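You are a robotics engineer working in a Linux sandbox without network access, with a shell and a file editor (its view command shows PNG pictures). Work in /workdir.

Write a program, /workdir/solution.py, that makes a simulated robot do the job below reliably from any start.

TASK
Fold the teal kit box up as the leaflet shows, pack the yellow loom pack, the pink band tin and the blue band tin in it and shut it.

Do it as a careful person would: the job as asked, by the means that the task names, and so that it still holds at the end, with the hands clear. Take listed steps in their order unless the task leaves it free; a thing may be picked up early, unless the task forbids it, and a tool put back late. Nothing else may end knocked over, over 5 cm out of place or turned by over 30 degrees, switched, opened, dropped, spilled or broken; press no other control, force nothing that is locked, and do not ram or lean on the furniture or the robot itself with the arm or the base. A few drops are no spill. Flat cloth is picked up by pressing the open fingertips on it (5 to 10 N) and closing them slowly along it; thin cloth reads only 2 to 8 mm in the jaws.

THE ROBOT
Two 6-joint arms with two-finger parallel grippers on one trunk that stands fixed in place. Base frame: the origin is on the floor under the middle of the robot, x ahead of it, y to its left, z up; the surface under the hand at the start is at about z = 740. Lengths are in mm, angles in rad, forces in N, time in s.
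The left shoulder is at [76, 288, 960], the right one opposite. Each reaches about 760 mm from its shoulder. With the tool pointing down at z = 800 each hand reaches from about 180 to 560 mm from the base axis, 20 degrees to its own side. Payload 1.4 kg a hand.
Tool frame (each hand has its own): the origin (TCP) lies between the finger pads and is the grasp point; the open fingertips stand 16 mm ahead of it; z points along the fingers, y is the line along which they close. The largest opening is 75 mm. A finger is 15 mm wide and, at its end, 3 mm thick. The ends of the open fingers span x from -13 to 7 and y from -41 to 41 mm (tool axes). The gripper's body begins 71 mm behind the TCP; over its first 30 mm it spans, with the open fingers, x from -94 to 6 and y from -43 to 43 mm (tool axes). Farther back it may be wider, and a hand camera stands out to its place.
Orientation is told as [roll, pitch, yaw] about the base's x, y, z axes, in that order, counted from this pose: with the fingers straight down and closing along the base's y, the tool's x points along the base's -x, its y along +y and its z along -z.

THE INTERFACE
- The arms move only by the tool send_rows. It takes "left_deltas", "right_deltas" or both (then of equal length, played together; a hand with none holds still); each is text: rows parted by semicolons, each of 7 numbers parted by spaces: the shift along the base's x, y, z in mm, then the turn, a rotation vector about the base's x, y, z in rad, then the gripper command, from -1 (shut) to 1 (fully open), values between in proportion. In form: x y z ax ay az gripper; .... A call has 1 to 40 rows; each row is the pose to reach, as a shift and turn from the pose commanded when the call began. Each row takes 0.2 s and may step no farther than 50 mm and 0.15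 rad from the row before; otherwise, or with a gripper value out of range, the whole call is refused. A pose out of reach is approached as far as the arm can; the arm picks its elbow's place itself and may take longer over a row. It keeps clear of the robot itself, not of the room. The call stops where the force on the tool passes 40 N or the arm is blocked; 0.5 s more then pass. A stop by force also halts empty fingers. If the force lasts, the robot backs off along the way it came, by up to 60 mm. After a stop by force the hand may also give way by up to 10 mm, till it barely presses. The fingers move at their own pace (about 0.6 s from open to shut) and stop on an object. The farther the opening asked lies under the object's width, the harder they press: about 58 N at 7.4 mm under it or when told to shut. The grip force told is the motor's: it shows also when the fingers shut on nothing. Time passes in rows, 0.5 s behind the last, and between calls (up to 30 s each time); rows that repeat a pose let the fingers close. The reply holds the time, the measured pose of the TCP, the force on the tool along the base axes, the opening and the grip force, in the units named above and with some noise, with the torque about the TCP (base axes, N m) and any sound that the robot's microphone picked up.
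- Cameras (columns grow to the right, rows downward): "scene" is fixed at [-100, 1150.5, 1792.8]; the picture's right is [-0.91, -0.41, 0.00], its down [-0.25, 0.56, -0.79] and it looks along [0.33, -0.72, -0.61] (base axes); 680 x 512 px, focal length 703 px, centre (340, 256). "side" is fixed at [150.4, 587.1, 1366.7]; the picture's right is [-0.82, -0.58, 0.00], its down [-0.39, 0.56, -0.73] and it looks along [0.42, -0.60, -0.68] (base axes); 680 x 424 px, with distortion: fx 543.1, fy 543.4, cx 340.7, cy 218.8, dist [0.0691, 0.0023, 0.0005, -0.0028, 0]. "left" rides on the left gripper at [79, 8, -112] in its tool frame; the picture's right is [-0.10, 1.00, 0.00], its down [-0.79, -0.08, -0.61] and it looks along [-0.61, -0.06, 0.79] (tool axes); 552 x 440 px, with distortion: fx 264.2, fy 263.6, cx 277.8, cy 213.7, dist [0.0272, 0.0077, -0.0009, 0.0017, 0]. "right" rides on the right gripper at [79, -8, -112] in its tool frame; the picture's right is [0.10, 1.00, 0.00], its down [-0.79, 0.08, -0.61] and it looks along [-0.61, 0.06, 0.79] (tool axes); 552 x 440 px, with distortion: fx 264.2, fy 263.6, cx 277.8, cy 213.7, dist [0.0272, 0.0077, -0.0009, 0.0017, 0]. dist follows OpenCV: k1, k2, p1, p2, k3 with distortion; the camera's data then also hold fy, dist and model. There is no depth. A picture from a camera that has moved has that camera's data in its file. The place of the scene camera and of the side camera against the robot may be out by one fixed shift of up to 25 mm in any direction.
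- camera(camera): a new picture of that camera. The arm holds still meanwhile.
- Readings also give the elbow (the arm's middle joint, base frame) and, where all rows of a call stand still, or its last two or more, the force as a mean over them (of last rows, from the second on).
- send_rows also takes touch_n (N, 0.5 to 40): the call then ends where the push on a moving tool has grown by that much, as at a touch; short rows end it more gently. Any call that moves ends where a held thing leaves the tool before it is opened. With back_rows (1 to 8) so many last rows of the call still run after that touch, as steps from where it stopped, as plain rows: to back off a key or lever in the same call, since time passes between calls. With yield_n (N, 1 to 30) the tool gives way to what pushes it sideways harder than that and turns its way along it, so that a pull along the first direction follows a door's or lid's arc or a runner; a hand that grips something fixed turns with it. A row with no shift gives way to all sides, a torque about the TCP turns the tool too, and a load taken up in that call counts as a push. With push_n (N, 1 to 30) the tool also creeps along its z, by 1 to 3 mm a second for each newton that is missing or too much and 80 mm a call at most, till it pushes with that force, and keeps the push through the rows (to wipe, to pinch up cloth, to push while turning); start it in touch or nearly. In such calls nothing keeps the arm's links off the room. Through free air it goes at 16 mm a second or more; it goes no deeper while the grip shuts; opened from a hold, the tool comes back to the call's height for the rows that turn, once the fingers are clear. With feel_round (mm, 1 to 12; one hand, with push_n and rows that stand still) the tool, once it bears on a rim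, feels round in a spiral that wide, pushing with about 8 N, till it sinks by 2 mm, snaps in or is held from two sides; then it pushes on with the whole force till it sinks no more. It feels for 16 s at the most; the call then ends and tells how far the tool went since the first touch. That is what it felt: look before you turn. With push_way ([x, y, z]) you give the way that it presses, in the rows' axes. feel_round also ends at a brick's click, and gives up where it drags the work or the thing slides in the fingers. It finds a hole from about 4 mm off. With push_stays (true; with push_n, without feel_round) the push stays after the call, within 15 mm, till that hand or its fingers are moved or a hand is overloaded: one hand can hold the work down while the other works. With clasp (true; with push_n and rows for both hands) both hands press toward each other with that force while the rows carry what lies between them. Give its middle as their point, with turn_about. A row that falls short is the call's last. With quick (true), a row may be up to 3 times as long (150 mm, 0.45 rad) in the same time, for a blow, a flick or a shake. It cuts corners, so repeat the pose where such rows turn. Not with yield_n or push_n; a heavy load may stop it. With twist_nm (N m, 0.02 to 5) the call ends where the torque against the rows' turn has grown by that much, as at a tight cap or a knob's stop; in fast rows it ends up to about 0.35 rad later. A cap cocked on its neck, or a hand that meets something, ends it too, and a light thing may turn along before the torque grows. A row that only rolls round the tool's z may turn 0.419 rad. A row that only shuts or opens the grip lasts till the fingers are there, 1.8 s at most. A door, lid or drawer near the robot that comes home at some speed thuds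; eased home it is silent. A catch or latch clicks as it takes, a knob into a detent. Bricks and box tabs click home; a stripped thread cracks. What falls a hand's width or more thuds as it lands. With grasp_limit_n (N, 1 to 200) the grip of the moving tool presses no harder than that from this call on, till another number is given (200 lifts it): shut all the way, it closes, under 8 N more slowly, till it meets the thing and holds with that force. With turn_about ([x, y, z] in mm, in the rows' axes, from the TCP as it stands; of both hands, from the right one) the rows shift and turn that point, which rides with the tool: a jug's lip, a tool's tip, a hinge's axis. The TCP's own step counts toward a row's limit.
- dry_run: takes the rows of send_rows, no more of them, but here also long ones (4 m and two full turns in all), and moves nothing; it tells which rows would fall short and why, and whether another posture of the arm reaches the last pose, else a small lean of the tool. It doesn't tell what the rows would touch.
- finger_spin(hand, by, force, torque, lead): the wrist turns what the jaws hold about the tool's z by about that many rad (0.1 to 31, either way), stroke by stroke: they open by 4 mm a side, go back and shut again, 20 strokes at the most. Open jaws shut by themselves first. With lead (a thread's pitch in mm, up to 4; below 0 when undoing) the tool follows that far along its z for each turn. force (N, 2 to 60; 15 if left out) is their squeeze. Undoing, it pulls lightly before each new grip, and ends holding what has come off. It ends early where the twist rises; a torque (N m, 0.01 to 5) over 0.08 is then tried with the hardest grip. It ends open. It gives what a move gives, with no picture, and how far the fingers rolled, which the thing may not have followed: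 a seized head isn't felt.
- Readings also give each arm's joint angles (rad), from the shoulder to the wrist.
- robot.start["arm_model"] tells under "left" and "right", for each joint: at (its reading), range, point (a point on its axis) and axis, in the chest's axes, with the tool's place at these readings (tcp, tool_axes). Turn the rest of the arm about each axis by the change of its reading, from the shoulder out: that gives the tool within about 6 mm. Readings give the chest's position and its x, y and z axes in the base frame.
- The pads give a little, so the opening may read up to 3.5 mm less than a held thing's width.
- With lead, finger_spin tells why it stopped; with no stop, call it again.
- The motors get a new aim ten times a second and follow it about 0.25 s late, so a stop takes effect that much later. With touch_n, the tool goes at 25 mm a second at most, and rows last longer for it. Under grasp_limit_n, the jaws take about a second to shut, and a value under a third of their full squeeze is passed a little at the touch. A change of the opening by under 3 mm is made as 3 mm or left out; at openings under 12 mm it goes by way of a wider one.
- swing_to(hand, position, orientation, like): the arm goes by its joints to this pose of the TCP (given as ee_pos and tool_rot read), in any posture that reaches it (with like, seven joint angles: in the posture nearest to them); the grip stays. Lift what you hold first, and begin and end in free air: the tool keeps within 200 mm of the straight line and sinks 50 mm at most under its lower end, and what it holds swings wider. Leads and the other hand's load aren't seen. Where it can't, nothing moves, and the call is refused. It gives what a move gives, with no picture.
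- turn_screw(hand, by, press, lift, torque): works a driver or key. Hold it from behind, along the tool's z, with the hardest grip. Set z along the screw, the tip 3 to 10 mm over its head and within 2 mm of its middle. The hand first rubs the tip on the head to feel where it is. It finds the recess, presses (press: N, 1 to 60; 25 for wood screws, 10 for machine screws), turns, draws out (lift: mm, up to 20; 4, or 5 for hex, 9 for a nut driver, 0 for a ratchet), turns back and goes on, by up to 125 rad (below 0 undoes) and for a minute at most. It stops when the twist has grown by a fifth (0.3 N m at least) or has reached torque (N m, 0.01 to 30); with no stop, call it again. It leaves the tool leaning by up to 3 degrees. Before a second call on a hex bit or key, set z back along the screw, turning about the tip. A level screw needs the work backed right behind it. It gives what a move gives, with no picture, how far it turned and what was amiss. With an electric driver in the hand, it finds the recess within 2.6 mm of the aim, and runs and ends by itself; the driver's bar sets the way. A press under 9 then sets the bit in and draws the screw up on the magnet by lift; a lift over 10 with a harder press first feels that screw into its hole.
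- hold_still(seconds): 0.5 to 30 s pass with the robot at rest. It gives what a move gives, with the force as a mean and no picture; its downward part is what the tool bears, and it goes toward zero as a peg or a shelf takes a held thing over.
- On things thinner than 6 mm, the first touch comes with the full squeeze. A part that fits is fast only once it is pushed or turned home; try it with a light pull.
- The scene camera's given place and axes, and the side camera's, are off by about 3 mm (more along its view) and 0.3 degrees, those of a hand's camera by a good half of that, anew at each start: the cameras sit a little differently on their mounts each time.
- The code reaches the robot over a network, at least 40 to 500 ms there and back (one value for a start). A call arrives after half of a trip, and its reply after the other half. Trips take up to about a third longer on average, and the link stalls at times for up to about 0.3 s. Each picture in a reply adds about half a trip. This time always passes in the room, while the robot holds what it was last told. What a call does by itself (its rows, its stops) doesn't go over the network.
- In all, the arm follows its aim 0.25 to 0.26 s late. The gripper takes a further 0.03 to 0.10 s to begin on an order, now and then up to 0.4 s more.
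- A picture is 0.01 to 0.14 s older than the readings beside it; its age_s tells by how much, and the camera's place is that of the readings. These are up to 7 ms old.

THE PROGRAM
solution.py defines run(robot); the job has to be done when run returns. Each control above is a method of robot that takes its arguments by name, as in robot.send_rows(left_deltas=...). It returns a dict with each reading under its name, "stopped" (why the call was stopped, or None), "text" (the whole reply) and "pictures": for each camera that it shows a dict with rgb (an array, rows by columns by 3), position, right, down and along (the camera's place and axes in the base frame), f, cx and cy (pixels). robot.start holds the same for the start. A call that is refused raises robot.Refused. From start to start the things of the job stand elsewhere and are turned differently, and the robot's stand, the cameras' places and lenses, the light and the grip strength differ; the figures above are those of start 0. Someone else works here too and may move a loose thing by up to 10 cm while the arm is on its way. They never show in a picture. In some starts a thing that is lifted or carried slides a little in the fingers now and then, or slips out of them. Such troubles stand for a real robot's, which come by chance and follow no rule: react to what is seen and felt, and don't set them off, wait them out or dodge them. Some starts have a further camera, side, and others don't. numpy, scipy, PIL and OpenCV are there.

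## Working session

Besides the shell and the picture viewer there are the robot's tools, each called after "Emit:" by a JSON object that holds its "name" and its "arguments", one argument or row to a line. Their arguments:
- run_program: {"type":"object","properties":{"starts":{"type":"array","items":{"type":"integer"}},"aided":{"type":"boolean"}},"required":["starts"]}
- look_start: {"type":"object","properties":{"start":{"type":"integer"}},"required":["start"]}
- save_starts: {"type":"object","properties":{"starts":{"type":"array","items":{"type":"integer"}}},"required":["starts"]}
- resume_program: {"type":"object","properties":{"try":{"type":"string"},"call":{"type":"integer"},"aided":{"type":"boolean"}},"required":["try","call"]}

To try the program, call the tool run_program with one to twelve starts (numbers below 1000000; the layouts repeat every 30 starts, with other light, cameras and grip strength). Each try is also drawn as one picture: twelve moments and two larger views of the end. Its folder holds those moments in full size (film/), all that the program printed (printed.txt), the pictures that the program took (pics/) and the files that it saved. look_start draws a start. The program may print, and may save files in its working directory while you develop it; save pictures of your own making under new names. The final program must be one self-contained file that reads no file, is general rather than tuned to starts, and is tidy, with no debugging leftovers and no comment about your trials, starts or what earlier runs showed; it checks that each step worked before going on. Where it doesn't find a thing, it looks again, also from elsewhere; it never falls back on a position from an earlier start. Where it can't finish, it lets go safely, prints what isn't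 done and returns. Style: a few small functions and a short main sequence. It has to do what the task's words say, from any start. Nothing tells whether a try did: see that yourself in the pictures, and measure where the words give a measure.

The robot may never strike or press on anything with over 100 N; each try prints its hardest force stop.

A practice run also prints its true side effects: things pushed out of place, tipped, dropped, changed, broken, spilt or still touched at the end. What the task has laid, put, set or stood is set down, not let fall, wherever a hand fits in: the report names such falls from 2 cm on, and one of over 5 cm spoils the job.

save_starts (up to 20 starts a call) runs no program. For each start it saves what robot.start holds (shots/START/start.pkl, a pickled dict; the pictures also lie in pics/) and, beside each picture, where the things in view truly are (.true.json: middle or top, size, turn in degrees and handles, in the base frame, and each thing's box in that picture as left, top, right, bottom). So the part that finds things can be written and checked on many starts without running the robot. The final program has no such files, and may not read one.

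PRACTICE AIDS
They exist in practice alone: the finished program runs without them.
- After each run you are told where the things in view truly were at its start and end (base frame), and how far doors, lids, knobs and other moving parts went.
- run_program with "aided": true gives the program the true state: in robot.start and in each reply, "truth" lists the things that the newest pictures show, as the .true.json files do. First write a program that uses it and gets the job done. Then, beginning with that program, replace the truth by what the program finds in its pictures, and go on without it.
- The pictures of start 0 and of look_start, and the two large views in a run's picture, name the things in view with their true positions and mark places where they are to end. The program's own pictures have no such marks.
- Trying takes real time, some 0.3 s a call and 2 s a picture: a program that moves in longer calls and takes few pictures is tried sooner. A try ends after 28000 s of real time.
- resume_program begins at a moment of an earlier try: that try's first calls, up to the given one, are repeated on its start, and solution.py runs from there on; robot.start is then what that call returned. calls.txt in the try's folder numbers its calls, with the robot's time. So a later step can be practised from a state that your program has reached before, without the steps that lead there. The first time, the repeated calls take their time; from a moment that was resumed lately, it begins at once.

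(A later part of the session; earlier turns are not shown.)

```bash
cd /workdir && cat src/e_walls.py src/f_sides.py src/g_lid.py
```

```text
# ---------------------------------------------------------------- the front and back walls

def flip(rig, crease, y, length, grip):
    """Raises a flat flap on the left by the grip of one finger pad on its edge, and pinches it.
    The hand is turned so that the pad meets the edge with its lowest corner."""
    turned = hand(yaw=-12, out=4, front=3.5)

    def pad(reach, height):
        return shift(crease + reach, y, height + lowest(turned)) @ turned @ shift(0, 27.5)

    def lead(*keys, step=4):
        """The right hand, which holds the card down, pushes against the left so that the card stays."""
        holding = [(rig.aim(RIGHT), None, (push[0] / 2, 0, -18)) for _, _, push in keys]
        rig.together({LEFT: keys, RIGHT: holding}, step)

    def stroke(force):
        rig.move(LEFT, (pad(length + 10, 12), 55, FREE), step=20, wait=0)
        rig.move(LEFT, pad(length + 9, 1), (pad(length + 8, -1), None, (0, 0, -2)), step=4)
        table = (rig.tip(LEFT) - pad(0, 0))[2, 3]

        def arc(angle, force, under=0):
            across = min(angle / 10, 1.5)
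            push = (-force * cos(angle) - across * sin(angle), 0, across * cos(angle) - force * sin(angle))
            return pad(length * cos(angle), table + length * sin(angle) - under), None, push

        lead((pad(length, table), None, (-2, 0, -2)), (pad(length, table), None, (-force, 0, -2)))
        off = -3 - (rig.tip(LEFT) - pad(length, 0))[0, 3]
        rig.box = rig.box @ shift(off * (abs(off) < 9))
        lead(arc(0, force), arc(15, force), arc(32, force))
        return arc(45, 4, 2), arc(58, 2, 4), arc(72, 1, 9)

    for force in (9, 11):
        rig.move(LEFT, (pad(length + 10, 50), 55, FREE), step=35, wait=0)
        # The first stroke only sets the edge off the table, so that the second takes it higher on the pad.
        stroke(force)
        lead((pad(length, 22), None, FREE), step=12)
        lead(*stroke(force - 2), step=5)
        lead((shift(-15) @ grip, None, FREE), (grip, 4, FREE), (grip, 0, FREE), (grip, 0, FREE), step=7)
        if 0.5 < rig.arms[LEFT].opening < 3:
            return
    raise Trouble("a flap did not come off the table")


def drop_flap(rig):
    aim = rig.aim(LEFT)
    rig.move(LEFT, (aim, None, FREE), (shift(14) @ aim, 50), back(shift(25) @ aim, 45), wait=0)


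def start_back_wall(rig, goal):
    """Lifts the lid by a wing, takes the box to `goal` and there bends the back wall half way up."""
    grip = hand(77.2, 158, 20, 0, 6, 0)

    def held(wall, lid):
        return shift(0, 51 + 50 * cos(wall), 50 * sin(wall)) @ rx(lid) @ shift(0, -101) @ grip

    press_on(rig, 58, np.interp(rig.box[:2, 3].sum(), (520, 570), (120, 80)))
    flip(rig, 77.2, 168, 41.3, grip)
    rig.folds["wing", LEFT] = 43
    lift_off(rig, RIGHT)
    stand_aside(rig, RIGHT)
    rig.move(LEFT, *[seen_from(rig, LEFT, blend(rig.box, goal, share ** 2)) @ held(15 * share, 56 * share)
                     for share in np.linspace(0, 1, 8)])
    rig.box = goal @ shift(0, -4)
    press_on(rig, 60, -5)
    rig.move(LEFT, (held(45, 56), None, (0, -0.5, 0.5)), (held(65, 56), None, (0, -1.5, 0.5)), (held(85, 56), None, (0, -2.2, 0)))
    rig.move(LEFT, (held(60, 52), None, FREE), held(38, 42), wait=0)
    drop_flap(rig)
    lift_off(rig, RIGHT)


def start_front_wall(rig):
    """Bends the front wall by its ear, far enough for a finger to get behind its edge."""
    grip, crease = hand(83.3, -77, 22, 0, 6, np.interp(rig.box[0, 3], (385, 415), (8, 14))), shift(0, -51)

    def held(wall):
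        return crease @ rx(-wall) @ inv(crease) @ grip

    rig.move(LEFT, hand(140, -20, 110, 0, 6, 6), step=30, wait=0)
    press_on(rig, 60, -5)
    flip(rig, 83.3, -69, 46.5, grip)
    rig.folds["front ear", LEFT] = 45
    rig.move(LEFT, held(14), held(28), held(46), wait=2)
    rig.move(LEFT, held(22), wait=0)
    drop_flap(rig)
    lift_off(rig, RIGHT)


def fold_back_wall(rig):
    """Pushes the back wall so far over that it springs back to upright. The finger starts behind
    the lid, since it would bend the ear if it came behind the wall while that leans back."""
    def finger(y, z, ahead=0, down=0, out=50):
        return hand(64, y, z, 0, out, 3), 0, (0, -ahead, -down)

    rig.move(LEFT, hand(*READY), step=30, wait=0)
    press_on(rig, 155, 0)
    rig.move(LEFT, (hand(180, 100, 70, 0, 35, 20), 0), hand(150, 112, 14, 0, 39, 16), step=25, wait=0)
    rig.move(LEFT, finger(112, 14), finger(105, 35), finger(85, 55, 0.7), finger(60, 65, 1.2), finger(46, 62, 1.5))
    rig.move(LEFT, finger(48, 42, 2.2), finger(38, 40, 2.6), finger(26, 36, 2.8, 1), finger(18, 28, 2.8, 2.5, 44),
             finger(14, 20, 3.8, 6, 30), finger(11, 13, 4.2, 8, 18), step=8)
    for force in range(9, 30):
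        _, y, z = rig.tip(LEFT)[:3, 3]
        if np.degrees(np.arctan2(z, y - 51)) > 157:
            break
        rig.move(LEFT, finger(11, 13, min(3 + force / 7, 5), force, 18))
    rig.move(LEFT, finger(14, 20, 3, 6, 25), finger(16, 28, 1, 2, 40), finger(30, 38), finger(50, 42), finger(72, 40),
             hand(160, 85, 45, 0, 38, 17), wait=0)
    rig.move(LEFT, hand(190, 70, 70, 0, 35, 20), hand(*READY), step=25, wait=0)
    lift_off(rig, RIGHT)
    rig.folds.update({("wing", LEFT): 35, ("front ear", LEFT): 38, ("back ear", LEFT): -20, ("back ear", RIGHT): -20})


def raise_front_wall(rig):
    """Pushes the front wall upright with one finger and takes the box by it."""
    def pad(wall, radius=49, under=10, front=16):
        return hand(52, -51 - radius * cos(wall), radius * sin(wall) - under, 90, 38 + wall / 9, front) @ shift(0, -18)

    rig.move(LEFT, (hand(*READY), 36), step=30, wait=0)
    press(rig, on_card(hand(56, 9, front=42), 44), 44, 15)
    rig.move(LEFT, shift(45, 0, 55) @ pad(15, 62), shift(z=30) @ pad(15, 62), pad(15, 62), step=20, wait=0)
    rig.move(LEFT, *[(pad(wall), None, (0, 1.5, 0.5)) for wall in (18, 30, 45, 60, 72)], (pad(90, 44, 10, 5), None, (0, 2.4, 0)), step=7)
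    rig.folds["front"] = 90
    clamp(rig, LEFT, hand(52, -51, 36, 90, 48))
    lift_off(rig, RIGHT)


# ---------------------------------------------------------------- the ears and the side walls

def fold_back_ear(rig, side):
    """Sweeps the ear round against its wall, with the fingertip low so that the wall stays up."""
    sweep = [hand(x, y, z, 0, out, front) for x, y, z, out, front in (
        (175, 100, 60, 35, 20), (114, 100, 14, 42, 18), (117, 58, 12, 42, 18), (114, 36, 11, 42, 20), (103, 20, 10, 40, 30),
        (86, 12, 9, 34, 40), (66, 15, 9, 26, 45), (52, 26, 9, 22, 45), (47, 38, 9, 22, 45))]
    rig.move(side, (hand(185, 0, 70, 45, 35, 15), 0, FREE), *sweep[:2], step=25, wait=0)
    rig.move(side, *sweep[2:-1], (sweep[-1], None, (0, 1, 0)), step=10, wait=2)
    rig.move(side, (hand(47, 12, 14, 0, 22, 45), None, FREE), hand(65, 0, 65, 0, 25, 40), step=15, wait=0)
    rig.folds["back ear", side] = 88


def fold_front_ear(rig, side):
    """Sweeps the ear round against the wall that the other hand holds."""
    sweep = [hand(x, y, z, yaw, 36, front) for x, y, z, yaw, front in (
        (160, -60, 80, 70, 8), (135, -97, 55, 70, 0), (112, -95, 22, 70, 0), (114, -55, 22, 70, 4), (112, -36, 22, 70, 8),
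        (101, -22, 22, 70, 12), (84, -15, 22, 72, 12), (64, -17, 22, 76, 12), (49, -25, 22, 80, 8), (42, -36, 22, 84, 5))]
    rig.move(side, (sweep[0], 0, FREE), *sweep[1:3], step=25, wait=0)
    rig.move(side, *sweep[3:-1], (sweep[-1], None, (-1, -2.5, 0)), step=10, wait=2)
    rig.move(side, (hand(44, -20, 30, 80, 36, 12), None, FREE), hand(70, -15, 75, 70, 36, 12), step=15, wait=0)
    rig.folds["front ear", side] = 88


def roll_side(rig, side):
    """Raises a side flap, rolls it over the ears and pinches the double wall together."""
    def inner(x, z, out, width=0, inward=0, up=0):
        return hand(x, -4, z, 0, out, 31) @ shift(0, -width / 2), width, (-inward, 0, up)

    def outer(x, z, out, width, up=0):
        return hand(x, -4, z, 0, out, 31) @ shift(0, width / 2), width, (0, 0, up)

    def under(wall, top):
        """A point of the inner wall's underside at these angles of the creases."""
        return (85.7 + 50 * cos(wall) + 4.7 * cos(wall + top / 2) + 30 * cos(wall + top),
                0.75 + 50 * sin(wall) + 4.7 * sin(wall + top / 2) + 30 * sin(wall + top))

    grip, rig.heard = rig.aim(-side), ""
    rig.move(side, inner(205, 70, 35), inner(205, 12, 45), step=25, wait=0)
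    rig.move(-side, (grip, None, FREE), shift(85, 0, 6) @ ry(5) @ shift(-85) @ grip, step=8)
    rig.move(side, inner(178, 12, 45), step=10, wait=0)
    rig.move(-side, grip, (grip, None, (0, 0, -15)), step=8)
    rig.folds.update({("outer", side): 45, ("top", side): 35, ("inner", side): 35})
    rig.move(side, inner(165, 25, 45), inner(*under(30, 18), 45, 0, 0.5, 0.5), inner(*under(50, 28), 42, 0, 1),
             inner(*under(70, 35), 35, 0, 1.3))
    rig.move(side, inner(*under(88, 45), 30, 20, 1.5, -0.5), inner(*under(91, 70), 30, 42, 1, -1.5),
             inner(53, 50, 30, 42, 0.5, -2), inner(55, 35, 20, 36, 0, -2), inner(64, 24, 8, 24, 0, -1.5), step=10)
    pinch = outer(87, 22, -3, 17), outer(87, 22, 4, 12, 0.5), outer(86.5, 22, 12, 0, 0.5), outer(84, 22, 0, 0, -2)
    rig.together({side: pinch, -side: [(grip, None, (0, 0, -force)) for force in (6, 6, 6, 15)]}, step=6, wait=2)
    if not 4 < rig.arms[side].opening < 7.5:
        raise Trouble("a side wall did not roll over")
    rig.box = rig.box @ shift(side * (rig.tip(side)[0, 3] - 83.3))
    if rig.box[1, 3] > 185:
        carry(rig, spot(385, 175, 10), side)
    # Leaning the shut fingers inward shears the inner wall down, so that its tabs enter their slots.
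    rig.move(side, outer(84, 22, -16, 0, -5), step=6, wait=2)
    rig.move(side, outer(84, 22, -16, 0), inner(76, 22, -12, 26), inner(71, 26, 0, 26), inner(71, 70, 5, 26), step=15, wait=0)


def lock_side(rig, side):
    """Presses on the top of a double wall till its tabs click into the floor; the other hand lets go."""
    def tip(z, force=0):
        return shift(83, 0, z) @ rz(30 if side == RIGHT else 0) @ hand(yaw=90, front=26), 0, (0, 0, -force)

    rig.move(side, tip(80), tip(60), step=20, wait=0)
    rig.move(side, tip(53), tip(53, 14), step=4)
    if "click" not in rig.heard:
        let_go(rig)
    if "click" not in rig.heard:
        # The ear of a back wall that leans holds the top up.
        behind = [hand(175, 100, 60, 0, 35, 20), hand(140, 100, 50, 0, 42, 14), hand(62, 90, 44, 0, 50, 3)]
        rig.move(-side, (behind[0], 0), *behind[1:], step=25, wait=0)
        rig.move(-side, hand(62, 64, 44, 0, 50, 3), (hand(62, 58, 44, 0, 50, 3), None, (0, -3.5, 0)), step=6)
        rig.move(side, tip(53, 5), tip(53, 14), tip(53, 5), tip(53, 24))
        rig.move(-side, (behind[2], None, FREE), *behind[1::-1], step=25, wait=0)
    lift_off(rig, side)
    rig.move(side, hand(*READY), step=30, wait=0)
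    if "click" not in rig.heard:
        raise Trouble("the tabs of a side wall did not click")
    rig.folds.update({("outer", side): 90, ("top", side): 90, ("inner", side): 90})


# ---------------------------------------------------------------- the lid

def lid_frame(lid):
    """z runs up the lid from its crease, y out of its outer face; at 0 it is upright, at 90 shut."""
    return shift(0, 51, 50.75) @ rx(lid)


def tuck_frame(lid, tuck):
    return lid_frame(lid) @ shift(0, 0, 99.6) @ rx(tuck)


def turn_wing(rig, side):
    """Pinches a straight wing and turns it forward."""
    def held(angle):
        return shift(77.2, 51) @ rz(-angle) @ hand(26, 0, 112, 90, np.interp(angle, (0, 135), (30, 20)))

    rig.move(side, (back(held(0), 70), 45, FREE), held(0), (held(0), 0), step=20, wait=2)
    if not 0.5 < rig.arms[side].opening < 3:
        raise Trouble("a wing is not between the fingers")
    rig.move(side, *map(held, (20, 45, 70, 90, 115, 135, 115, 90, 72)), (held(72), 30), back(held(72), 60))
    rig.folds["wing", side] = 70


def crease_wing(rig, side):
    """Squeezes a wing against the lid, from where it springs back to square."""
    def jaws(x, width, ahead=25):
        return hand(77.2 + x, 51 - ahead + width / 2, 105, 90, 45), width

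    rig.move(side, (*jaws(75, 45), FREE), step=25, wait=0)
    rig.move(side, jaws(25, 45), jaws(-22, 45))
    rig.move(side, jaws(-22, 5, 4.5), step=6, wait=2)
    rig.move(side, jaws(-22, 45), jaws(25, 45), jaws(75, 45), wait=0)
    rig.folds["wing", side] = 92


def fold_tuck(rig):
    """Pinches the tuck flap and turns it while it leads the lid back, where that stays open."""
    def held(lid, tuck):
        return tuck_frame(lid, tuck) @ hand(42, 0, 24, 90, 20)

    rig.move(RIGHT, (shift(110) @ held(0, 28), 70, FREE), held(0, 28), (held(0, 28), 0), step=20, wait=2)
    if not 0.5 < rig.arms[RIGHT].opening < 3:
        raise Trouble("the tuck flap is not between the fingers")
    rig.move(RIGHT, *[held(-90 * share, 28 + 112 * share) for share in np.linspace(0, 1, 8)[1:]])
    rig.move(RIGHT, held(-75, 117), held(-60, 95), held(-45, 72), (held(-45, 72), 30), back(held(-45, 72), 50))
    rig.folds["tuck"] = 70


def shut_lid(rig):
    """Draws the lid forward by its tuck flap, leads that behind the front wall and presses the lid home."""
    turned = hand(yaw=90, out=29)

    def draw(lid, tuck, width=32, lean=20, along=27):
        return shift(*apply(tuck_frame(lid, tuck), (32, 1, along))) @ rx(lean) @ shift(0, width / 2 + 1.5) @ turned, width

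    def cradle(lid, tuck, depth=25):
        half = (180 - tuck) / 2
        between = lid_frame(lid) @ shift(32, 0, 99.6) @ rx(-half) @ shift(0, 0, -depth * cos(half))
        return between @ rx(max(0, 18 - lid + half)) @ turned, 50 * sin(half) + 3 * cos(half)

    def on_top(lid, width=54, lean=12, force=0):
        return shift(*apply(lid_frame(lid), (32, 1, 73))) @ rx(lean) @ shift(0, -width / 2) @ turned, width, (0, 0, -force)

    start = draw(-62, 70)[0]
    rig.move(RIGHT, (shift(140, -70) @ start, 32, FREE), shift(130) @ start, start, step=25, wait=0)
    rig.move(RIGHT, draw(-44, 72), draw(-30, 78), draw(-15, 83), draw(0, 88), draw(10, 95))
    rig.move(RIGHT, draw(18, 105), draw(23, 120), draw(25, 135, 26, 18, 30), cradle(32, 130, 27), step=8, wait=2)
    let_go(rig)
    rig.move(RIGHT, cradle(40, 130), cradle(48, 130), cradle(58, 130), step=10)
    rig.move(RIGHT, cradle(66, 125), cradle(71, 120), step=8)
    rig.move(RIGHT, on_top(73, 48, 15), on_top(76), on_top(84), on_top(90, force=3), on_top(90, force=10), step=6)
    if rig.tip(RIGHT)[2, 3] - rig.aim(RIGHT)[2, 3] > 8:
        raise Trouble("the lid does not go down")
    rig.move(RIGHT, on_top(90), on_top(80), on_top(60), shift(z=40) @ on_top(60)[0], wait=0)
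    rig.folds["tuck"] = 90
```

```bash
cd /workdir && cat src/h_goods.py src/y_main.py; cat dev/h.py dev/full.py
```

```text
# ---------------------------------------------------------------- the goods

# For each thing: its hue, its least saturation, its length and width, and from where to where up it is coloured.
GOODS = {"yellow loom pack": (52, 0.5, 70, 34, 0, 20), "pink band tin": (338, 0.2, 42, 42, 13, 19),
         "blue band tin": (220, 0.3, 42, 42, 13, 19)}
# For each thing: its x in the box, the hand's yaw there, and the least and most that it may lean there.
SLOTS = dict(zip(GOODS, ((0, 0, 5, 33), (-46, 90, 22, 32), (46, 90, 4, 12))))
BOARD = 8.0
CORNER = np.array([150.0, -580.0])


def top_view(view, height):
    """Hue, saturation and brightness at a height over the table, a pixel a mm; the table is white."""
    grey = view.rgb[::4, ::4].reshape(-1, 3) + 1
    grey = grey[(grey.min(1) > 0.7 * grey.max(1)) & (grey.mean(1) > np.median(grey))]
    x, y = np.mgrid[:600, :850] + CORNER[:, None, None]
    pixels = view.project(np.dstack([x, y, np.full_like(x, TABLE + height)])).astype(np.float32)
    flat = cv2.remap(view.rgb / np.median(grey, 0), pixels, None, cv2.INTER_LINEAR)
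    return cv2.cvtColor(cv2.GaussianBlur(flat, (0, 0), 1), cv2.COLOR_RGB2HSV)


def find_thing(view, name, support=BOARD - 1):
    """The pose of a thing's underside, y along its length, if the picture shows most of its outline."""
    hue, saturation, length, width, low, high = GOODS[name]
    hsv = top_view(view, support + high)
    off = np.abs((hsv[..., 0] - hue + 180) % 360 - 180)
    mask = np.float32((off < (11 if length > width else 20)) & (hsv[..., 1] > saturation) & (hsv[..., 2] > 0.1))
    blobs, best = cv2.GaussianBlur(mask, (0, 0), 14), (0.6 if length > width else 0.3, None)
    if length > width:
        rim, turns = np.array(symmetric([(width / 2, -length / 2), (width / 2, length / 2)])), range(0, 180, 3)
    else:
        rim, turns = np.array([(cos(angle), sin(angle)) for angle in range(0, 360, 10)]) * width / 2, [0]
    for _ in range(3):
        peak = cv2.minMaxLoc(blobs)[3]
        cv2.circle(blobs, peak, 55, 0, -1)
        around, middle = cv2.getRectSubPix(mask, (201, 201), peak), CORNER + peak[::-1]
        skirt = (view.pose[:2, 3] - middle) * (high - low) / (view.pose[2, 3] - TABLE - support - low)
        for turn in turns:
            top = rim @ rz(turn)[:2, :2].T + 70
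            hull = cv2.convexHull(np.int32(np.vstack([top, top + skirt])[:, ::-1] * 8))
            shape = cv2.fillConvexPoly(np.zeros((141, 141), np.float32), hull, 1, shift=3)
            kernel = cv2.GaussianBlur(shape, (0, 0), 2) - cv2.GaussianBlur(shape, (0, 0), 5)
            _, score, _, at = cv2.minMaxLoc(cv2.matchTemplate(around, kernel / (kernel * shape).sum(), cv2.TM_CCORR))
            if score > best[0]:
                best = score, shift(*(middle + at[::-1] - 30), TABLE + support) @ rz(turn)
    if DEBUG: print(name[:4], round(best[0], 2), end=' ')
    return best[1]


DEBUG = False


def find_goods(rig, *names):
    """Looks over the table, from one place after another, till all of these are seen."""
    for x, y, yaw, front in ((350, -250, 0, 20), (380, -140, 20, 20), (360, -380, -10, 15), (310, -200, 0, 0),
                             (480, -200, 20, 25), (310, -350, 0, 0), (480, -330, 0, 25), (310, -80, 30, 0)):
        rig.move(RIGHT, (inv(rig.box) @ spot(x, y) @ hand(0, 0, 140, yaw, 0, front), 75, FREE), step=35, wait=2)
        view = rig.view(RIGHT)
        seen = {name: find_thing(view, name) for name in names}
        rig.places.update({name: place for name, place in seen.items() if place is not None})
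        names = [name for name in names if seen[name] is None]
        if not names:
            return
    raise Trouble("not found: the " + " and the ".join(names))


def lies_in_box(rig, name):
    """Looks into the box: whether the thing is on its floor."""
    rig.move(RIGHT, (hand(10, 15, 105, 0, 5, 16), 75, FREE), step=30, wait=2)
    place = find_thing(rig.view(RIGHT), name, CARD)
    if DEBUG and place is not None: print('in box at', (inv(rig.box) @ place)[:2, 3], round(heading(inv(rig.box) @ place)), end=' ')
    return place is not None and np.all(np.abs((inv(rig.box) @ place)[:2, 3]) < (68, 36))


def grip_on(rig, name, place):
    """The hand's pose on a thing: leaning as it will in the box, with the camera clear of the trunk."""
    arm, (length, width) = rig.arms[RIGHT], GOODS[name][2:4]
    easy = arm.reach(spot(380, -200, -25) @ hand(z=40, front=15), arm.q)
    for lean in sorted(range(-20, 46, 5), key=lambda lean: abs(lean - np.mean(SLOTS[name][2:]))):
        grips = [place @ rz(turn) @ hand(z=4, front=lean) for turn in range(0, 360, 180 if length > width else 15)]
        grips = [grip for grip in grips if apply(grip, [(83, -8, -138), (-44, 0, -250)])[:, 0].min() > 205]
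        postures = [(arm.reach(shift(z=62) @ grip, easy, 0.1), arm.reach(grip, easy, 0.1), grip) for grip in grips]
        options = [(norm(q - easy), grip) for above, q, grip in postures if above is not None and q is not None]
        if options:
            return inv(rig.box) @ min(options, key=lambda option: option[0])[1]
    raise Trouble(f"the {name} is out of reach")


def take(rig, name):
    """Goes over a thing, looks again from there till it is where it was thought to be, and grips it gently."""
    width = GOODS[name][3]
    rig.move(RIGHT, hand(*READY), step=30, wait=0)
    for _ in range(4):
        expected = rig.places[name]
        rig.move(RIGHT, (shift(z=60) @ grip_on(rig, name, expected), width + 28, FREE), step=30, wait=2)
        place = find_thing(rig.view(RIGHT), name)
        if place is None:
            find_goods(rig, name)
            continue
        rig.places[name] = place
        if norm(difference(place, expected)[0]) < 15:
            break
    else:
        raise Trouble(f"the {name} is not seen clearly")
    grip = grip_on(rig, name, place)
    rig.move(RIGHT, shift(z=30) @ grip, grip, shift(z=-5) @ grip, step=8)
    above = rig.tip(RIGHT)[2, 3] - grip[2, 3]
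    if above > 12:
        raise Trouble(f"a finger came down on the {name}")
    rig.move(RIGHT, shift(z=above + 1) @ grip, wait=0)
    if not width - 7 < rig.grasp(RIGHT, 10) < width + 4:
        raise Trouble(f"the {name} is not between the fingers")
    rig.load = name
    rig.lifted.add(name)
    rig.move(RIGHT, shift(z=45) @ rig.aim(RIGHT), wait=0)


def set_down(rig, target):
    """Lowers the carried thing till it stands, opens and rises."""
    rig.move(RIGHT, shift(z=6) @ target, (target, None, (0, 0, -2)), step=7)
    if rig.tip(RIGHT)[2, 3] - target[2, 3] > 12:
        raise Trouble(f"something is in the way of the {rig.load}")
    rig.load = None
    rig.move(RIGHT, (target, rig.arms[RIGHT].opening + 14, FREE), target, target, shift(z=40) @ target, step=20, wait=0)
    rig.move(RIGHT, shift(z=64) @ target, step=20, wait=0, grasp_limit_n=200)


def put(rig, name):
    """Carries the held thing in front of the lid's wing into the box and sets it down."""
    x, yaw, least, most = SLOTS[name]
    lean = np.clip(-np.degrees(np.arcsin(rig.aim(RIGHT)[2, 0])), least, most)
    slot = shift(x, 3) @ rz(yaw) @ hand(z=CARD + 3, front=lean)
    over, beside = shift(z=64) @ slot, shift(185 - x, -20, 60) @ slot
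    rig.move(RIGHT, beside, shift(0, -15) @ over, over, step=20)
    rig.move(RIGHT, shift(z=30) @ slot, step=7)
    if rig.tip(RIGHT)[2, 3] > 47 or rig.arms[RIGHT].opening < GOODS[name][3] - 7:
        raise Trouble(f"the {name} does not go into the box")
    set_down(rig, slot)


# ---------------------------------------------------------------- the job

def check(rig, side, fold, least, most=180):
    stand_aside(rig, -side)
    look(rig, side, fold)
    if not least < rig.folds[fold] < most:
        raise Trouble(f"the {fold} stands at {rig.folds[fold]:.0f} degrees")


def packing_spot(rig):
    """Near enough for the right hand to pack the box, and clear of the goods."""
    y = np.clip(rig.goods_edge + 165, 60, 120)
    return spot(np.interp(y, (90, 120), (375, 355)), y, 4)


def bend_back_wall(rig):
    if rig.folds.get("back", 0) < 22:
        x, y = rig.box[:2, 3]
        home = np.clip(rig.goods_edge + 275, 80, 240)
        bring(rig, spot(max(min(x - 8, 325), x - 85), np.clip(y + 20, 0, max(home, 180)), 9))
        start_back_wall(rig, spot(max(385, x - 31), home, 3 + (home - 60) * 0.04))
    check(rig, LEFT, "back", 22)


def bend_front_wall(rig):
    if rig.folds.get("front", 0) < 13:
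        start_front_wall(rig)
    check(rig, LEFT, "front", 13)


def stand_back_wall(rig):
    if rig.folds["back"] < 84:
        fold_back_wall(rig)
    check(rig, LEFT, "back", 84)


def make_side(rig, side):
    if side == RIGHT and not rig.holder:
        raise_front_wall(rig)
    hold(rig, -side)
    if side == LEFT:
        carry(rig, spot(390, max(packing_spot(rig)[1, 3], 90), 0))
    look(rig, side)
    if rig.folds.get(("outer", side), 0) < 15:
        fold_back_ear(rig, side)
        fold_front_ear(rig, side)
    roll_side(rig, side)
    lock_side(rig, side)


def fold_left_wing(rig):
    hold(rig, RIGHT)
    crease_wing(rig, LEFT)
    stand_aside(rig, LEFT)


def fold_right_wing(rig):
    hold(rig, LEFT)
    carry(rig, packing_spot(rig))
    look(rig, RIGHT)
    rig.move(RIGHT, hand(*READY), step=30, wait=0)
    if rig.folds.get(("wing", RIGHT), 0) < 45:
        turn_wing(rig, RIGHT)
    crease_wing(rig, RIGHT)


def open_lid(rig):
    if rig.folds.get("lid", 0) > -30:
        hold(rig, LEFT)
        fold_tuck(rig)
    let_go(rig)
    check(rig, RIGHT, "lid", -90, -30)


def pack(rig, name):
    if not rig.load:
        look(rig, RIGHT)
        if name in rig.lifted and lies_in_box(rig, name):
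            return
        take(rig, name)
    put(rig, name)
    if not lies_in_box(rig, name):
        raise Trouble(f"the {name} is not seen in the box")


def close(rig):
    if rig.folds["lid"] < 74:
        hold(rig, LEFT)
        carry(rig, spot(398, rig.box[1, 3], 0))
        look(rig, RIGHT)
        rig.move(RIGHT, hand(*READY), step=30, wait=0)
        shut_lid(rig)
    check(rig, LEFT, "lid", 74)


# Each step: what it does, its function with its arguments, and the folds to measure after a trouble.
STEPS = [
    ("find the flat box", survey, (), ()),
    ("draw it clear of the goods", free_blank, (), ()),
    ("bend the back wall", bend_back_wall, (), ("back",)),
    ("bend the front wall", bend_front_wall, (), ("front",)),
    ("stand the back wall up", stand_back_wall, (), ("back",)),
    ("fold and lock the right side", make_side, (RIGHT,), (("outer", RIGHT),)),
    ("fold and lock the left side", make_side, (LEFT,), (("outer", LEFT),)),
    ("fold the lid's left wing", fold_left_wing, (), ()),
    ("fold the lid's right wing", fold_right_wing, (), ()),
    ("fold the tuck flap", open_lid, (), ("lid",)),
    *((f"pack the {name}", pack, (name,), ()) for name in GOODS),
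    ("shut the lid", close, (), ("lid",))]


def achieve(rig, title, step, arguments, loose):
    """Does a step; after a trouble it draws back, looks and tries again. Tells whether it worked."""
    for attempt in range(4):
        try:
            if attempt:
                withdraw(rig)
                look(rig, RIGHT if rig.holder == LEFT else LEFT, *loose)
                withdraw(rig)
            step(rig, *arguments)
            return True
        except (Trouble, rig.robot.Refused) as trouble:
            print(f"Trying to {title}: {trouble}")
            if DEBUG is not None: print('   at', *[f'{t.name}:{t.lineno}' for t in __import__('traceback').extract_tb(trouble.__traceback__) if '/src/' in t.filename and 'a_core' not in t.filename][1:])
    return False


def finish(rig):
    """Sets down what is still carried, lets go of the box and takes the hands clear."""
    withdraw(rig)
    if rig.load:
        grip = grip_on(rig, rig.load, rig.places[rig.load])
        rig.move(RIGHT, shift(z=60) @ grip, step=25)
        set_down(rig, grip)
    let_go(rig)
    stand_aside(rig, LEFT, RIGHT)


def run(robot):
    rig = Rig(robot)
    for number, step in enumerate(STEPS):
        if not achieve(rig, *step):
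            print("Not done:", "; ".join(title for title, *_ in STEPS[number:]))
            break
    try:
        finish(rig)
    except (Trouble, robot.Refused) as trouble:
        print(f"The hands may not be clear: {trouble}")
"""development harness: logging, saved states, kinematic fake"""
import pickle,glob,os,sys,atexit,traceback
import lib
from lib import *
import boxm,body,util,kin
SH={'front':'fw','back':'bw','lid':'l','tuck':'tf'}
for s,c in((-1,'l'),(1,'r')): SH.update({(n,s):c+k for n,k in(('front ear','fe'),('back ear','be'),('wing','lw'),('outer','ow'),('top','wt'),('inner','iw'))})
LONG={v:k for k,v in SH.items()}
class Proxy:
    def __init__(s,robot): s.r=robot;s.start=robot.start;s.Refused=robot.Refused;s.n=0;s.truth={};s.A={};s.note(robot.start)
    def note(s,r):
        s.A={}
        for t in r.get('truth') or []:
            s.truth[t['name']]=t
            if 'now' in t: s.A[''.join(w[0] for w in t['name'][13:].split())]=t['now']
    def __getattr__(s,k):
        def f(**a):
            r=getattr(s.r,k)(**a)
            if k=='dry_run':
                s.n+=1
                if 'fall short' in r['text']: print('   ! dry',r['text'][:250])
                return r
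            s.n+=1;s.last=r
            if k=='camera': s.note(r)
            else:
                odd=[l for l in r['text'].split('\n') if l.strip() and not l.startswith(('left_','right_','chest','clock','left joints','right joints','stops so far'))]
                if odd: print('   !',s.n,' / '.join(odd)[:220])
            return r
        return f
def save(g):
    if not FAKE: pickle.dump(({k:v for k,v in vars(g).items() if k!='robot'},g.robot.n,g.robot.truth),open(f'st{g.robot.n}.pkl','wb'))
FAKE=bool(os.environ.get('FAKE'))
WATCH={}
class Dev(Rig):
    def together(g,*a,**k):
        save(g);Rig.together(g,*a,**k);save(g)
        f=sys._getframe(1)
        while 'a_core' in f.f_code.co_filename: f=f.f_back
        if not FAKE and f.f_code.co_name in WATCH:
            for s in a[0]: say(g,s,f'{f.f_code.co_name}:{f.f_lineno}')
            if WATCH[f.f_code.co_name]: see(g,*[list(a[0])[0] if c=='own' else c for c in WATCH[f.f_code.co_name].split()])
    def view(g,c):
        save(g);v=Rig.view(g,c);save(g)
        if not FAKE and c in NAME: pickle.dump((v.pose,g.box,g.folds,g.robot.last.get('truth'),g.robot.last['pictures'],getattr(g,'world',None)),open(f'v{g.robot.n}.pkl','wb'))
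        return v
def load(state):
    return pickle.load(open(glob.glob(f'/workdir/runs/{state[0]:03d}*'+(f'start{state[2]}' if len(state)>2 else ''))[0]+f'/st{state[1]}.pkl','rb'))
def begin(robot,state=None):
    p=Proxy(robot)
    if state: g=Dev.__new__(Dev);d,p.n,p.truth=load(state);vars(g).update(d);g.robot=p
    else: g=Dev(p)
    if FAKE: robot.attach(g,state)
    return g
def felt(g,s):
    a=g.arms[s];e=(a.solve(a.command,a.q)[0]-a.q)*a.STIFFNESS-a.drift*a.FRICTION;SG=np.array([.4,.6,.7,.06,.06,.05])
    return g.box[:3,:3].T@np.linalg.lstsq(a.levers(a.q)/SG[:,None],e/SG,rcond=None)[0]*(s,1,1)
def say(g,s,msg=''):
    if not FAKE: print(f'[{g.robot.n}]',msg,NAME[s][0],'aim',g.aim(s)[:3,3],'at',g.tip(s)[:3,3],'F',felt(g,s),'w',g.arms[s].opening)
def true_box(g):
    B=util.boxT(g.robot.truth['teal kit box']);B[2,3]-=1;return B
def anchor(g): g.world=g.box@inv(true_box(g))
def report(g,only=None):
    if FAKE: return
    if 'teal kit box' not in g.robot.truth: return print()
    T=inv(g.box)@getattr(g,'world',np.eye(4))@true_box(g)
    print(f'[{g.robot.n}] box',T[:3,3].round(),round(heading(T)),'tilt',g.robot.truth['teal kit box']['tilt'],' '.join(f'{k}={v:.0f}' for k,v in sorted(g.robot.A.items()) if abs(v)>2.5 and (only is None or k in only.split())))
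def see(g,*cs,only=None):
    A={}
    if FAKE: return
    for c in cs or ('side',): g.view(c);A.update(g.robot.A)
    g.robot.A=A;report(g,only)
class Fake:
    class Refused(Exception): pass
    def __init__(s,n):
        n%=30;s.start=util.start(n);s.n=n;s.t=0;s.start['truth']=list(util.truth(n).values());s.g=None
        s.mount={k:inv(kin.read(s.start,k))@View(s.start['pictures'][k]).pose for k in NAME.values()}
        s.K={k:kin.Kin(s.start['arm_model'][k]) for k in NAME.values()};s.worst={}
    def attach(s,g,state):
        _truth['g']=g;s.g=g;s.T={a.name:a.command for a in g.arms.values()};s.q={a.name:a.q for a in g.arms.values()};s.w={a.name:a.width for a in g.arms.values()}
        lib.Arm.lag=lambda *a:0;lib.Arm.learn=lambda a,*b:a.sightings.append(0) or 0
        for a in g.arms.values(): s.T[a.name]=a.command=a.planned=a.chain(a.goal)[0];s.q[a.name]=a.goal
    def out(s):
        o=dict(stopped=None,text='clock '+os.environ.get('CLICK','click'))
        for h in NAME.values():
            j=np.zeros(7);j[kin.JI]=s.q[h]
            o.update({h+'_ee_pos':s.T[h][:3,3],h+'_tool_rot':Rotation.from_matrix(s.T[h][:3,:3]@kin.R0).as_euler('xyz'),h+'_joint angles':j,h+'_grip_width':max(s.w[h],5.7 if any(f.name=='roll_side' for f in traceback.extract_stack()) else 1.2)})
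        return o
    def send_rows(s,**k):
        g=s.g;R={h:np.array([r.split() for r in k[h+'_deltas'].split(';')],float) for h in NAME.values() if h+'_deltas' in k};C=dict(s.T);m=[999]*5;hit={}
        for i in range(len(next(iter(R.values())))):
            s.t+=.2
            for h in R:
                r=R[h][i];T=pose(r[3:6])@C[h];T[:3,3]=C[h][:3,3]+r[:3];a=g.arms[LEFT if h=='left' else RIGHT]
                assert steps(T,s.T[h],50,.15)==1 and abs(r[6])<=1
                s.T[h]=T;s.q[h]=a.solve(T,s.q[h])[0];s.w[h]=(r[6]+1)*37.5;m[3]=min(m[3],np.degrees(s.K[h].margin(s.q[h]).min()))
                if os.environ.get('HIT'):
                    for kk,d in boxm.near(inv(g.box)@a.tcp(s.q[h]),s.w[h],-a.side,{SH[n]:v for n,v in g.folds.items()},('floor',)).items():
                        if kk[1][0]!='f' or os.environ['HIT']=='2': hit[(h[0],)+kk]=min(hit.get((h[0],)+kk,99),d)
            S=[body.spheres(s.K[a.name],s.q[a.name]+a.error[:6],s.w[a.name],-a.side) for a in g.arms.values()]
            m[:3]=np.minimum(m[:3],[body.gap(*S),min(map(body.beam,S)),min((a[22:,2]-a[22:,3]).min() for a in S)-740])
            m[4]=min(m[4],body.gap(S[0][48:],S[1]),body.gap(S[0],S[1][50:]))
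        s.t+=.7;f=sys._getframe()
        while f and not(f.f_code.co_filename.endswith('.py') and ('/src/' in f.f_code.co_filename and 'a_core' not in f.f_code.co_filename or 'solution' in f.f_code.co_filename or '/tmp/' in f.f_code.co_filename)): f=f.f_back
        where=f'{f.f_code.co_name}:{f.f_lineno}'
        bad=' '.join(f'{n}{v:.0f}' for n,v,l in zip(('arms','beam','table','joint','wrist'),m,(28,33,8,4,68)) if v<l)+''.join(f" {'/'.join(k)}:{d:.0f}" for k,d in hit.items())
        k_=where+'lr'[list(R)[0]=='right']
        if bad and bad not in s.worst.get(k_,''): s.worst[k_]=(s.worst.get(k_,'')+' '+bad).strip()
        return s.out()
    def camera(s,camera):
        g=s.g;p=dict(s.start['pictures'][camera]);v=View(p)
        if camera in s.T:
            a=g.arms[LEFT if camera=='left' else RIGHT];T=s.T[camera]@s.mount[camera];p.update(position=T[:3,3],right=T[:3,0],down=T[:3,1],along=T[:3,2]);v.pose=a.camera(s.q[camera],s.mount[camera])
        im=np.full(p['rgb'].shape,200,np.uint8);at=v.project(placed(g.box@panel_frames(g.folds),OWNER,SAMPLES[:,0]))
        for i in range(len(PANELS)): cv2.fillPoly(im,[np.int32(at[OWNER==i]*8)],(30,110,115),shift=3)
        p['rgb']=cv2.GaussianBlur(im,(0,0),.7);return dict(pictures={camera:p},text='')
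    def hold_still(s,seconds): return s.out()
    def dry_run(s,**k): return dict(text='')
def loc(g,s,*loose):
    n=look(g,s,*[LONG[k] for k in loose])
    if not FAKE: print('locate',n,{k:round(g.folds[LONG[k]]) for k in loose});report(g)
def ymin(g):
    return np.clip(max(t['centre'][1] for k,t in g.robot.truth.items() if k.endswith(('tin','pack')) and not k.startswith('goal'))+272,80,240)
AFTER={};OPT={}
POST=dict(start_back_wall={'back':37},start_front_wall={'front':19},fold_back_wall={'back':88},fold_tuck={'lid':-44},shut_lid={'lid':90})
def _wrap(n):
    f=getattr(lib,n)
    def w(g,*a,**k):
        if not FAKE and n in AFTER: print(f'[{g.robot.n}] >',n,*[x for x in a if isinstance(x,(int,str))])
        r=f(g,*a,**k)
        if not FAKE and n=='look': print('',*a[:1],{SH[x]:round(g.folds[x]) for x in a[1:]},end=' ');report(g)
        if not FAKE and n=='look' and hasattr(g,'world') and OPT.get('truthfix'):
            T=g.world@true_box(g);T=spot(T[0,3],T[1,3],heading(T)+90)
            if steps(T,g.box,6,.06)>1: print('   TRUTHFIX');g.box=T
        if not FAKE and AFTER.get(n): see(g,*AFTER[n].split())
        if FAKE: g.folds.update(POST.get(n,{}))
        if not FAKE: save(g)
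        return r
    setattr(lib,n,w);globals()[n]=w
for _n,_f in list(vars(lib).items()):
    if type(_f).__name__=='function' and _f.__code__.co_varnames[:1]==('rig',) and _n not in ('seen_from','grip_on','packing_spot'): _wrap(_n)
if FAKE:
    _truth={}
    def _find(v,k,support=7): t=_truth[k];return shift(*t['centre'][:2],747)@rz(t['yaw']+90) if support>2 else _truth['g'].box
    lib.find_thing=_find
    lib.Rig.grasp=lambda g,s,f:(g.move(s,(g.aim(s),36)),36)[1]
    _init=Fake.__init__
    def _i(s,n): _init(s,n);_truth.update(util.truth(n))
    Fake.__init__=_i

def main(f):
    """prints go to log.txt; only lines printed with out() and the result reach the reply"""
    def run(robot):
        if FAKE: return f(robot)
        import time
        sys.stdout=open('log.txt','w',buffering=1)
        try: f(robot);e=OPT.get('end','finished')
        except Exception as x:
            traceback.print_exc(file=sys.stdout)
            e=f'{type(x).__name__} {x} '+' '.join(f'{t.name}:{t.lineno}' for t in traceback.extract_tb(x.__traceback__) if ('/src/' in t.filename and 'a_core' not in t.filename) or 'solution' in t.filename)
        sys.stdout.close();sys.stdout=sys.__stdout__;print(e,*[l.strip()[:150] for l in open('log.txt') if l.startswith(('Trying','   at'))],sep='\n')
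    return run

def go(g,first=0,last=99):
    for i,st in enumerate(STEPS):
        if not first<=i<=last: continue
        if not FAKE: print(f'[{g.robot.n}] #{i}')
        if not achieve(g,*st): print('Not done:',st[0]);OPT['end']='NOT DONE '+st[0];break
        if i==0 and not FAKE and 'teal kit box' in g.robot.truth: anchor(g)
    if last==99: finish(g)
import sys;sys.path.insert(0,'/workdir/dev')
from h import *
AFTER.update(roll_side='scene',lock_side='scene',crease_wing='scene',put='',take='')
lib.DEBUG=not FAKE
@main
def run(robot):
    go(begin(robot))
```

```bash
cd /workdir && ls runs | tail -15; grep -h -B3 -A12 "left the tool" runs/109_start60/log.txt | cut -c1-260 | head -60; echo ------; grep -h -B3 -A12 "left the tool" runs/109_start71/log.txt | cut -c1-260 | head -40; cat dev/ed.py dev/lg.py dev/tr.py dev/bx.py dev/pm.py dev/fk.py dev/lib.py
```

```text
105_start59
106_start27
107_start59
108_start44
109_start50
109_start57
109_start60
109_start65
109_start66
109_start71
109_start74
109_start89
110_start57
111_start57
112_start60
agreeing 169 1 {} [308] box [1. 2. 0.] 0 tilt 0 lfe=25 llw=37 rfe=89 riw=85 rwt=94
agreeing 220 -1 {} [319] box [2. 0. 0.] 0 tilt 0 bw=86 fw=90 llw=37 rbe=-35 rfe=89 riw=84 row=90 rwt=95
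[331] > roll_side -1
   ! 343 stopped in row 13 (left hand): the held thing left the tool; the commanded pose is now the measured one
Trying to fold and lock the left side: the move was stopped: stopped in row 13 (left hand): the held thing left the tool; the commanded pose is now the measured one
   at make_side:49 roll_side:48
agreeing 282 -1 {'low': 48} [354] box [-0.  0.  1.] 0 tilt 1 bw=73 fw=90 liw=57 llw=52 lwt=30 rbe=-24 rfe=89 riw=84 row=90 rwt=95
agreeing 281 -1 {} [365] box [0. 0. 1.] 0 tilt 1 bw=73 fw=90 liw=57 llw=52 lwt=30 rbe=-26 rfe=89 riw=84 row=90 rwt=95
[365] > roll_side -1
Trying to fold and lock the left side: a side wall did not roll over
   at make_side:49 roll_side:53
agreeing 291 -1 {'low': 49} [390] box [-1. -0.  0.] -1 tilt 0 bw=88 fw=90 liw=74 llw=40 rbe=-36 rfe=89 riw=84 row=89 rwt=95
agreeing 291 -1 {} [401] box [ 0. -0.  0.] 0 tilt 0 bw=88 fw=90 liw=74 llw=40 rbe=-36 rfe=89 riw=84 row=89 rwt=95
[401] > roll_side -1
Trying to fold and lock the left side: a side wall did not roll over
   at make_side:49 roll_side:53
agreeing 265 -1 {'low': 41} [426] box [-1.  0.  0.] 0 tilt 0 bw=88 fw=89 l=-3 liw=78 llw=40 rbe=-36 rfe=89 riw=84 row=89 rwt=95
------
agreeing 227 -1 {} [382] box [1. 1. 0.] 0 tilt 0 l=-3 lfe=89 llw=91 lwt=95 rfe=89 riw=88 row=90 rwt=91
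agreeing 106agreeing 116 1 {} [396] box [3. 1. 0.] 1 tilt 0 bw=90 fw=90 l=-3 lbe=89 lfe=89 liw=84 llw=91 low=90 lwt=95 rwt=91
[404] > crease_wing 1
   ! 410 stopped in row 6 (right hand): the held thing left the tool; the commanded pose is now the measured one
Trying to fold the lid's right wing: the move was stopped: stopped in row 6 (right hand): the held thing left the tool; the commanded pose is now the measured one
   at fold_right_wing:66 crease_wing:33
agreeing 98agreeing 112Trying to fold the lid's right wing: the box is not seen clearly
   at look:40
agreeing 95agreeing 110Trying to fold the lid's right wing: the box is not seen clearly
   at look:40
agreeing 115agreeing 107Trying to fold the lid's right wing: the box is not seen clearly
   at look:40
Not done: fold the lid's right wing
def sub(p,a,b,n=None):
    p=p if '/' in p else '/workdir/src/'+p+'.py';s=open(p).read();assert a in s,(p,a);open(p,'w').write(s.replace(a,b))
"""python3 dev/lg.py run [start] [pattern] : condensed logs"""
import sys,glob,re
for d in sorted(glob.glob(f'/workdir/runs/{sys.argv[1]}_start'+(sys.argv[2] if len(sys.argv)>2 and sys.argv[2]!='-' else '*'))):
    print('==',d.split('_')[-1]);out=[]
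    for l in open(d+'/log.txt'):
        if l.startswith('Traceback'): break
        if len(sys.argv)>3 and not re.search(sys.argv[3],l): continue
        l=re.sub(r' (tilt 0|[lr](wt=9[45]|iw=8[45]|ow=(89|90)|[fb]e=(89|90))|fw=(89|90))(?= |$)','',l.strip());l=re.sub(r'\[ *(-?\d+)\. +(-?\d+)\. +-?0\.\]',r'\1,\2',l).replace('-0','0').replace('box ','').replace(' {}','').replace("'",'')
        out.append(l)
    print(' | '.join(out))
"""python3 dev/tr.py run start from to : aims and tips in the box frame"""
import os,sys;os.environ['FAKE']='1';sys.path.insert(0,'/workdir/dev')
from h import *
run,st,a,b=map(int,sys.argv[1:5]);last={}
for n in range(a,b+1):
    try: d,_,tr=load((run,n,st))
    except FileNotFoundError: continue
    g=Dev.__new__(Dev);vars(g).update(d)
    for s in NAME:
        k=g.arms[s].command.tobytes()
        if last.get(s)!=k: print(n,NAME[s][0],'aim',g.aim(s)[:3,3],'at',g.tip(s)[:3,3],'F',felt(g,s),'w',g.arms[s].opening)
        last[s]=k
"""python3 dev/bx.py run start from to : the estimated and true box pose whenever it changes"""
import os,sys;os.environ['FAKE']='1';sys.path.insert(0,'/workdir/dev')
from h import *
run,st,a,b=map(int,sys.argv[1:5]);last=None
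for n in range(a,b+1):
    try: d,_,tr=load((run,n,st))
    except FileNotFoundError: continue
    B=d['box'];t=tr['teal kit box'];k=(*B[:2,3].round(1),round(heading(B)+90,1),*t['centre'][:2],t['yaw']+90)
    if k!=last: print(n,'est',*k[:3],'true',*k[3:])
    last=k
"""python3 dev/pm.py run:start:call ... : the picture of that camera call (or the next one); run:start:fN a film frame"""
import sys,os;sys.path.insert(0,'/workdir/dev')
from util import *
ims=[]
for a in sys.argv[1:]:
    r,s,n=a.split(':');d=glob.glob(f'/workdir/runs/{r}_start{s}')[0]
    if n[0]=='f':
        im=cv2.imread(sorted(glob.glob(d+'/film/*.png'))[int(n[1:])])[:,:,::-1];ims.append(cv2.resize(im,(int(340*im.shape[1]/im.shape[0]),340),interpolation=cv2.INTER_AREA));continue
    fs=[f for f in sorted(glob.glob(d+'/pics/*.png'),key=lambda f:int(f.split('/')[-1].split('_')[0])) if not f.split('/')[-1].startswith('000')]
    calls=[int(l.split()[0].rstrip(':.')) for l in open(d+'/calls.txt') if 'camera' in l]
    calls=calls[-len(fs):];fs=fs[-len(calls):]
    i=[i for i,c in enumerate(calls) if c>=int(n)];i=i[0] if i else -1;f=fs[i];p=loadpic(f);im=p['rgb']
    if p['f']<300: im=im[::-1,::-1][100:].copy()
    else:
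        c=proj(p,camT(p),np.array(eval(os.environ.get('C','[390,130,790.]'))));dd=np.linalg.norm(p['position']-[345,20,770]);r_=int(p['f']/dd*float(os.environ.get('R',290)))
        im=cv2.resize(cv2.getRectSubPix(im,(2*r_,int(2*r_*340/552)),tuple(map(float,c))),(552,340),interpolation=cv2.INTER_CUBIC)
    cv2.putText(im,f'{s} {calls[i]}',(3,14),0,.5,(255,255,0),1);ims.append(im)
montage(ims,min(3,len(ims)),'/workdir/pics/a.png',float(os.environ.get('F',.75)))
"""python3 dev/fk.py 0,1,2 : kinematic check of solution.py"""
import os,sys,runpy,traceback;os.environ['FAKE']='1';sys.path.insert(0,'/workdir/dev')
from h import *
os.makedirs('/tmp/fk',exist_ok=True);os.chdir('/tmp/fk')
for n in (range(30) if sys.argv[1]=='all' else eval('['+sys.argv[1]+']')):
    r=Fake(n)
    try: runpy.run_path(sys.argv[2] if len(sys.argv)>2 else '/workdir/solution.py')['run'](r);e='ok'
    except Trouble as x: e='FAIL '+str(x)+' '+' '.join(f'{t.name}:{t.lineno}' for t in traceback.extract_tb(x.__traceback__) if ('/src/' in t.filename and 'a_core' not in t.filename) or 'solution' in t.filename)
    print(n,e,round(r.t),'s',*[f'| {k} {v}' for k,v in r.worst.items()],flush=True)
import glob as _g
for _f in sorted(_g.glob('/workdir/src/[a-y]_*.py')): exec(compile(open(_f).read(),_f,'exec'))
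np.set_printoptions(precision=1,suppress=True,linewidth=200)
```

```bash
cd /workdir && for r in 109 107 108 105 106; do for d in runs/${r}_start*; do echo -n "$d: "; grep -A3 "#4" $d/log.txt | grep -m1 "'back'" | cut -c1-160; echo; done; done | grep -v '^$'; cat dev/boxm.py | head -50
```

```text
runs/109_start50: 
runs/109_start57: 
runs/109_start60: 
runs/109_start65: 
runs/109_start66: 
runs/109_start71: 
runs/109_start74: 
runs/109_start89: 
runs/107_start59: 
runs/108_start44: 
runs/105_start20: 
runs/105_start27: 
runs/105_start30: 
runs/105_start35: 
runs/105_start36: 
runs/105_start41: 
runs/105_start44: 
runs/105_start59: 
runs/106_start27: 
import numpy as np,cv2
from kin import *
from scipy.spatial import ConvexHull
def mirror(p): return p+[(-x,y) for x,y in p[::-1]]
# name: parent, hinge point, outward way, outline
PAN={'floor':(None,(0,0),(0,1),mirror([(85.7,-51),(85.7,51)])),
 'fw':('floor',(0,-51),(0,-1),mirror([(83.3,-51),(83.3,-101.2),(10.5,-101.2),(7.5,-94),(0.1,-91)])),
 'bw':('floor',(0,51),(0,1),mirror([(83.3,51),(83.3,100),(77.2,101)])),
 'l':('bw',(0,101),(0,1),mirror([(77.2,101),(77.2,200.6)])),
 'tf':('l',(0,200.6),(0,1),mirror([(72,200.6),(72,228),(65.6,241.5),(52,245.8)]))}
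for c,s in(('l',-1),('r',1)):
    m=lambda p,t=1:[(s*x,t*y) for x,y in p]
    ear=[(83.3,53),(129.8,57),(129.8,84),(105,98.3),(83.3,99.6)]
    PAN[c+'fe']=('fw',(s*83.3,-75),(s,0),m(ear,-1));PAN[c+'be']=('bw',(s*83.3,75),(s,0),m(ear))
    PAN[c+'lw']=('l',(s*77.2,150),(s,0),m([(77.2,103.5),(86,106),(96.4,113),(107.5,127),(118.5,146),(118.5,182),(77.2,196.5)]))
    PAN[c+'ow']=('floor',(s*85.7,0),(s,0),m([(85.7,-52.6),(135.7,-52.6),(135.7,52.6),(85.7,52.6)]))
    PAN[c+'wt']=(c+'ow',(s*135.7,0),(s,0),m([(135.7,-48.8),(140.4,-48.6),(140.4,48.6),(135.7,48.8)]))
    PAN[c+'iw']=(c+'wt',(s*140.4,0),(s,0),m([(140.4,-48.6),(189,-45.7),(189,45.7),(140.4,48.6)]))
def frames(A):
    T={}
    for k,(p,h,n,_) in PAN.items():
        if p is None: T[k]=mk(np.eye(3),[0,0,.75]);continue
        R=rv(np.array([n[1],-n[0],0])*np.radians(A.get(k,0)));h=np.array([*h,0]);T[k]=T[p]@mk(R,h-R@h)
    return T
def _pts(o):
    o=np.array(o,float);E=[np.linspace(a,b,int(np.linalg.norm(b-a)/2.5)+2) for a,b in zip(o,np.roll(o,-1,0))]
    G=np.stack(np.meshgrid(*[np.arange(a+1,b,3) for a,b in zip(o.min(0),o.max(0))]),-1).reshape(-1,2)
    G=np.array([g for g in G if cv2.pointPolygonTest(o.astype(np.float32),tuple(g),False)>0]).reshape(-1,2);P=np.vstack(E+[G]);return np.c_[P,np.zeros(len(P)),np.ones(len(P))]
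PTS={k:_pts(v[3]) for k,v in PAN.items()}
import body
_H={}
def hulls(w,side):
    k=(round(w),side)
    if k not in _H:
        p=body.hand(max(k[0],0),side);p['wrist']=body.cyl((-44,0,-150),(-44,0,-200),38);_H[k]={n:ConvexHull(v).equations for n,v in p.items()}
    return _H[k]
def near(T,w,side,A,skip=(),lim=4):
    """T: TCP in the box frame"""
    out={};F=frames(A);Ti=inv(T)
    for k,P in PTS.items():
        if k in skip: continue
        Q=P@(Ti@F[k]).T
        if np.linalg.norm(Q[:,:3]-[0,0,-80],axis=1).min()>170: continue
        for n,E in hulls(w,side).items():
            d=(Q@E.T).max(1).min()-.75
            if d<lim: out[(k,n)]=d
    return outgrep: runs/106_start27/log.txt: No such file or directory
```

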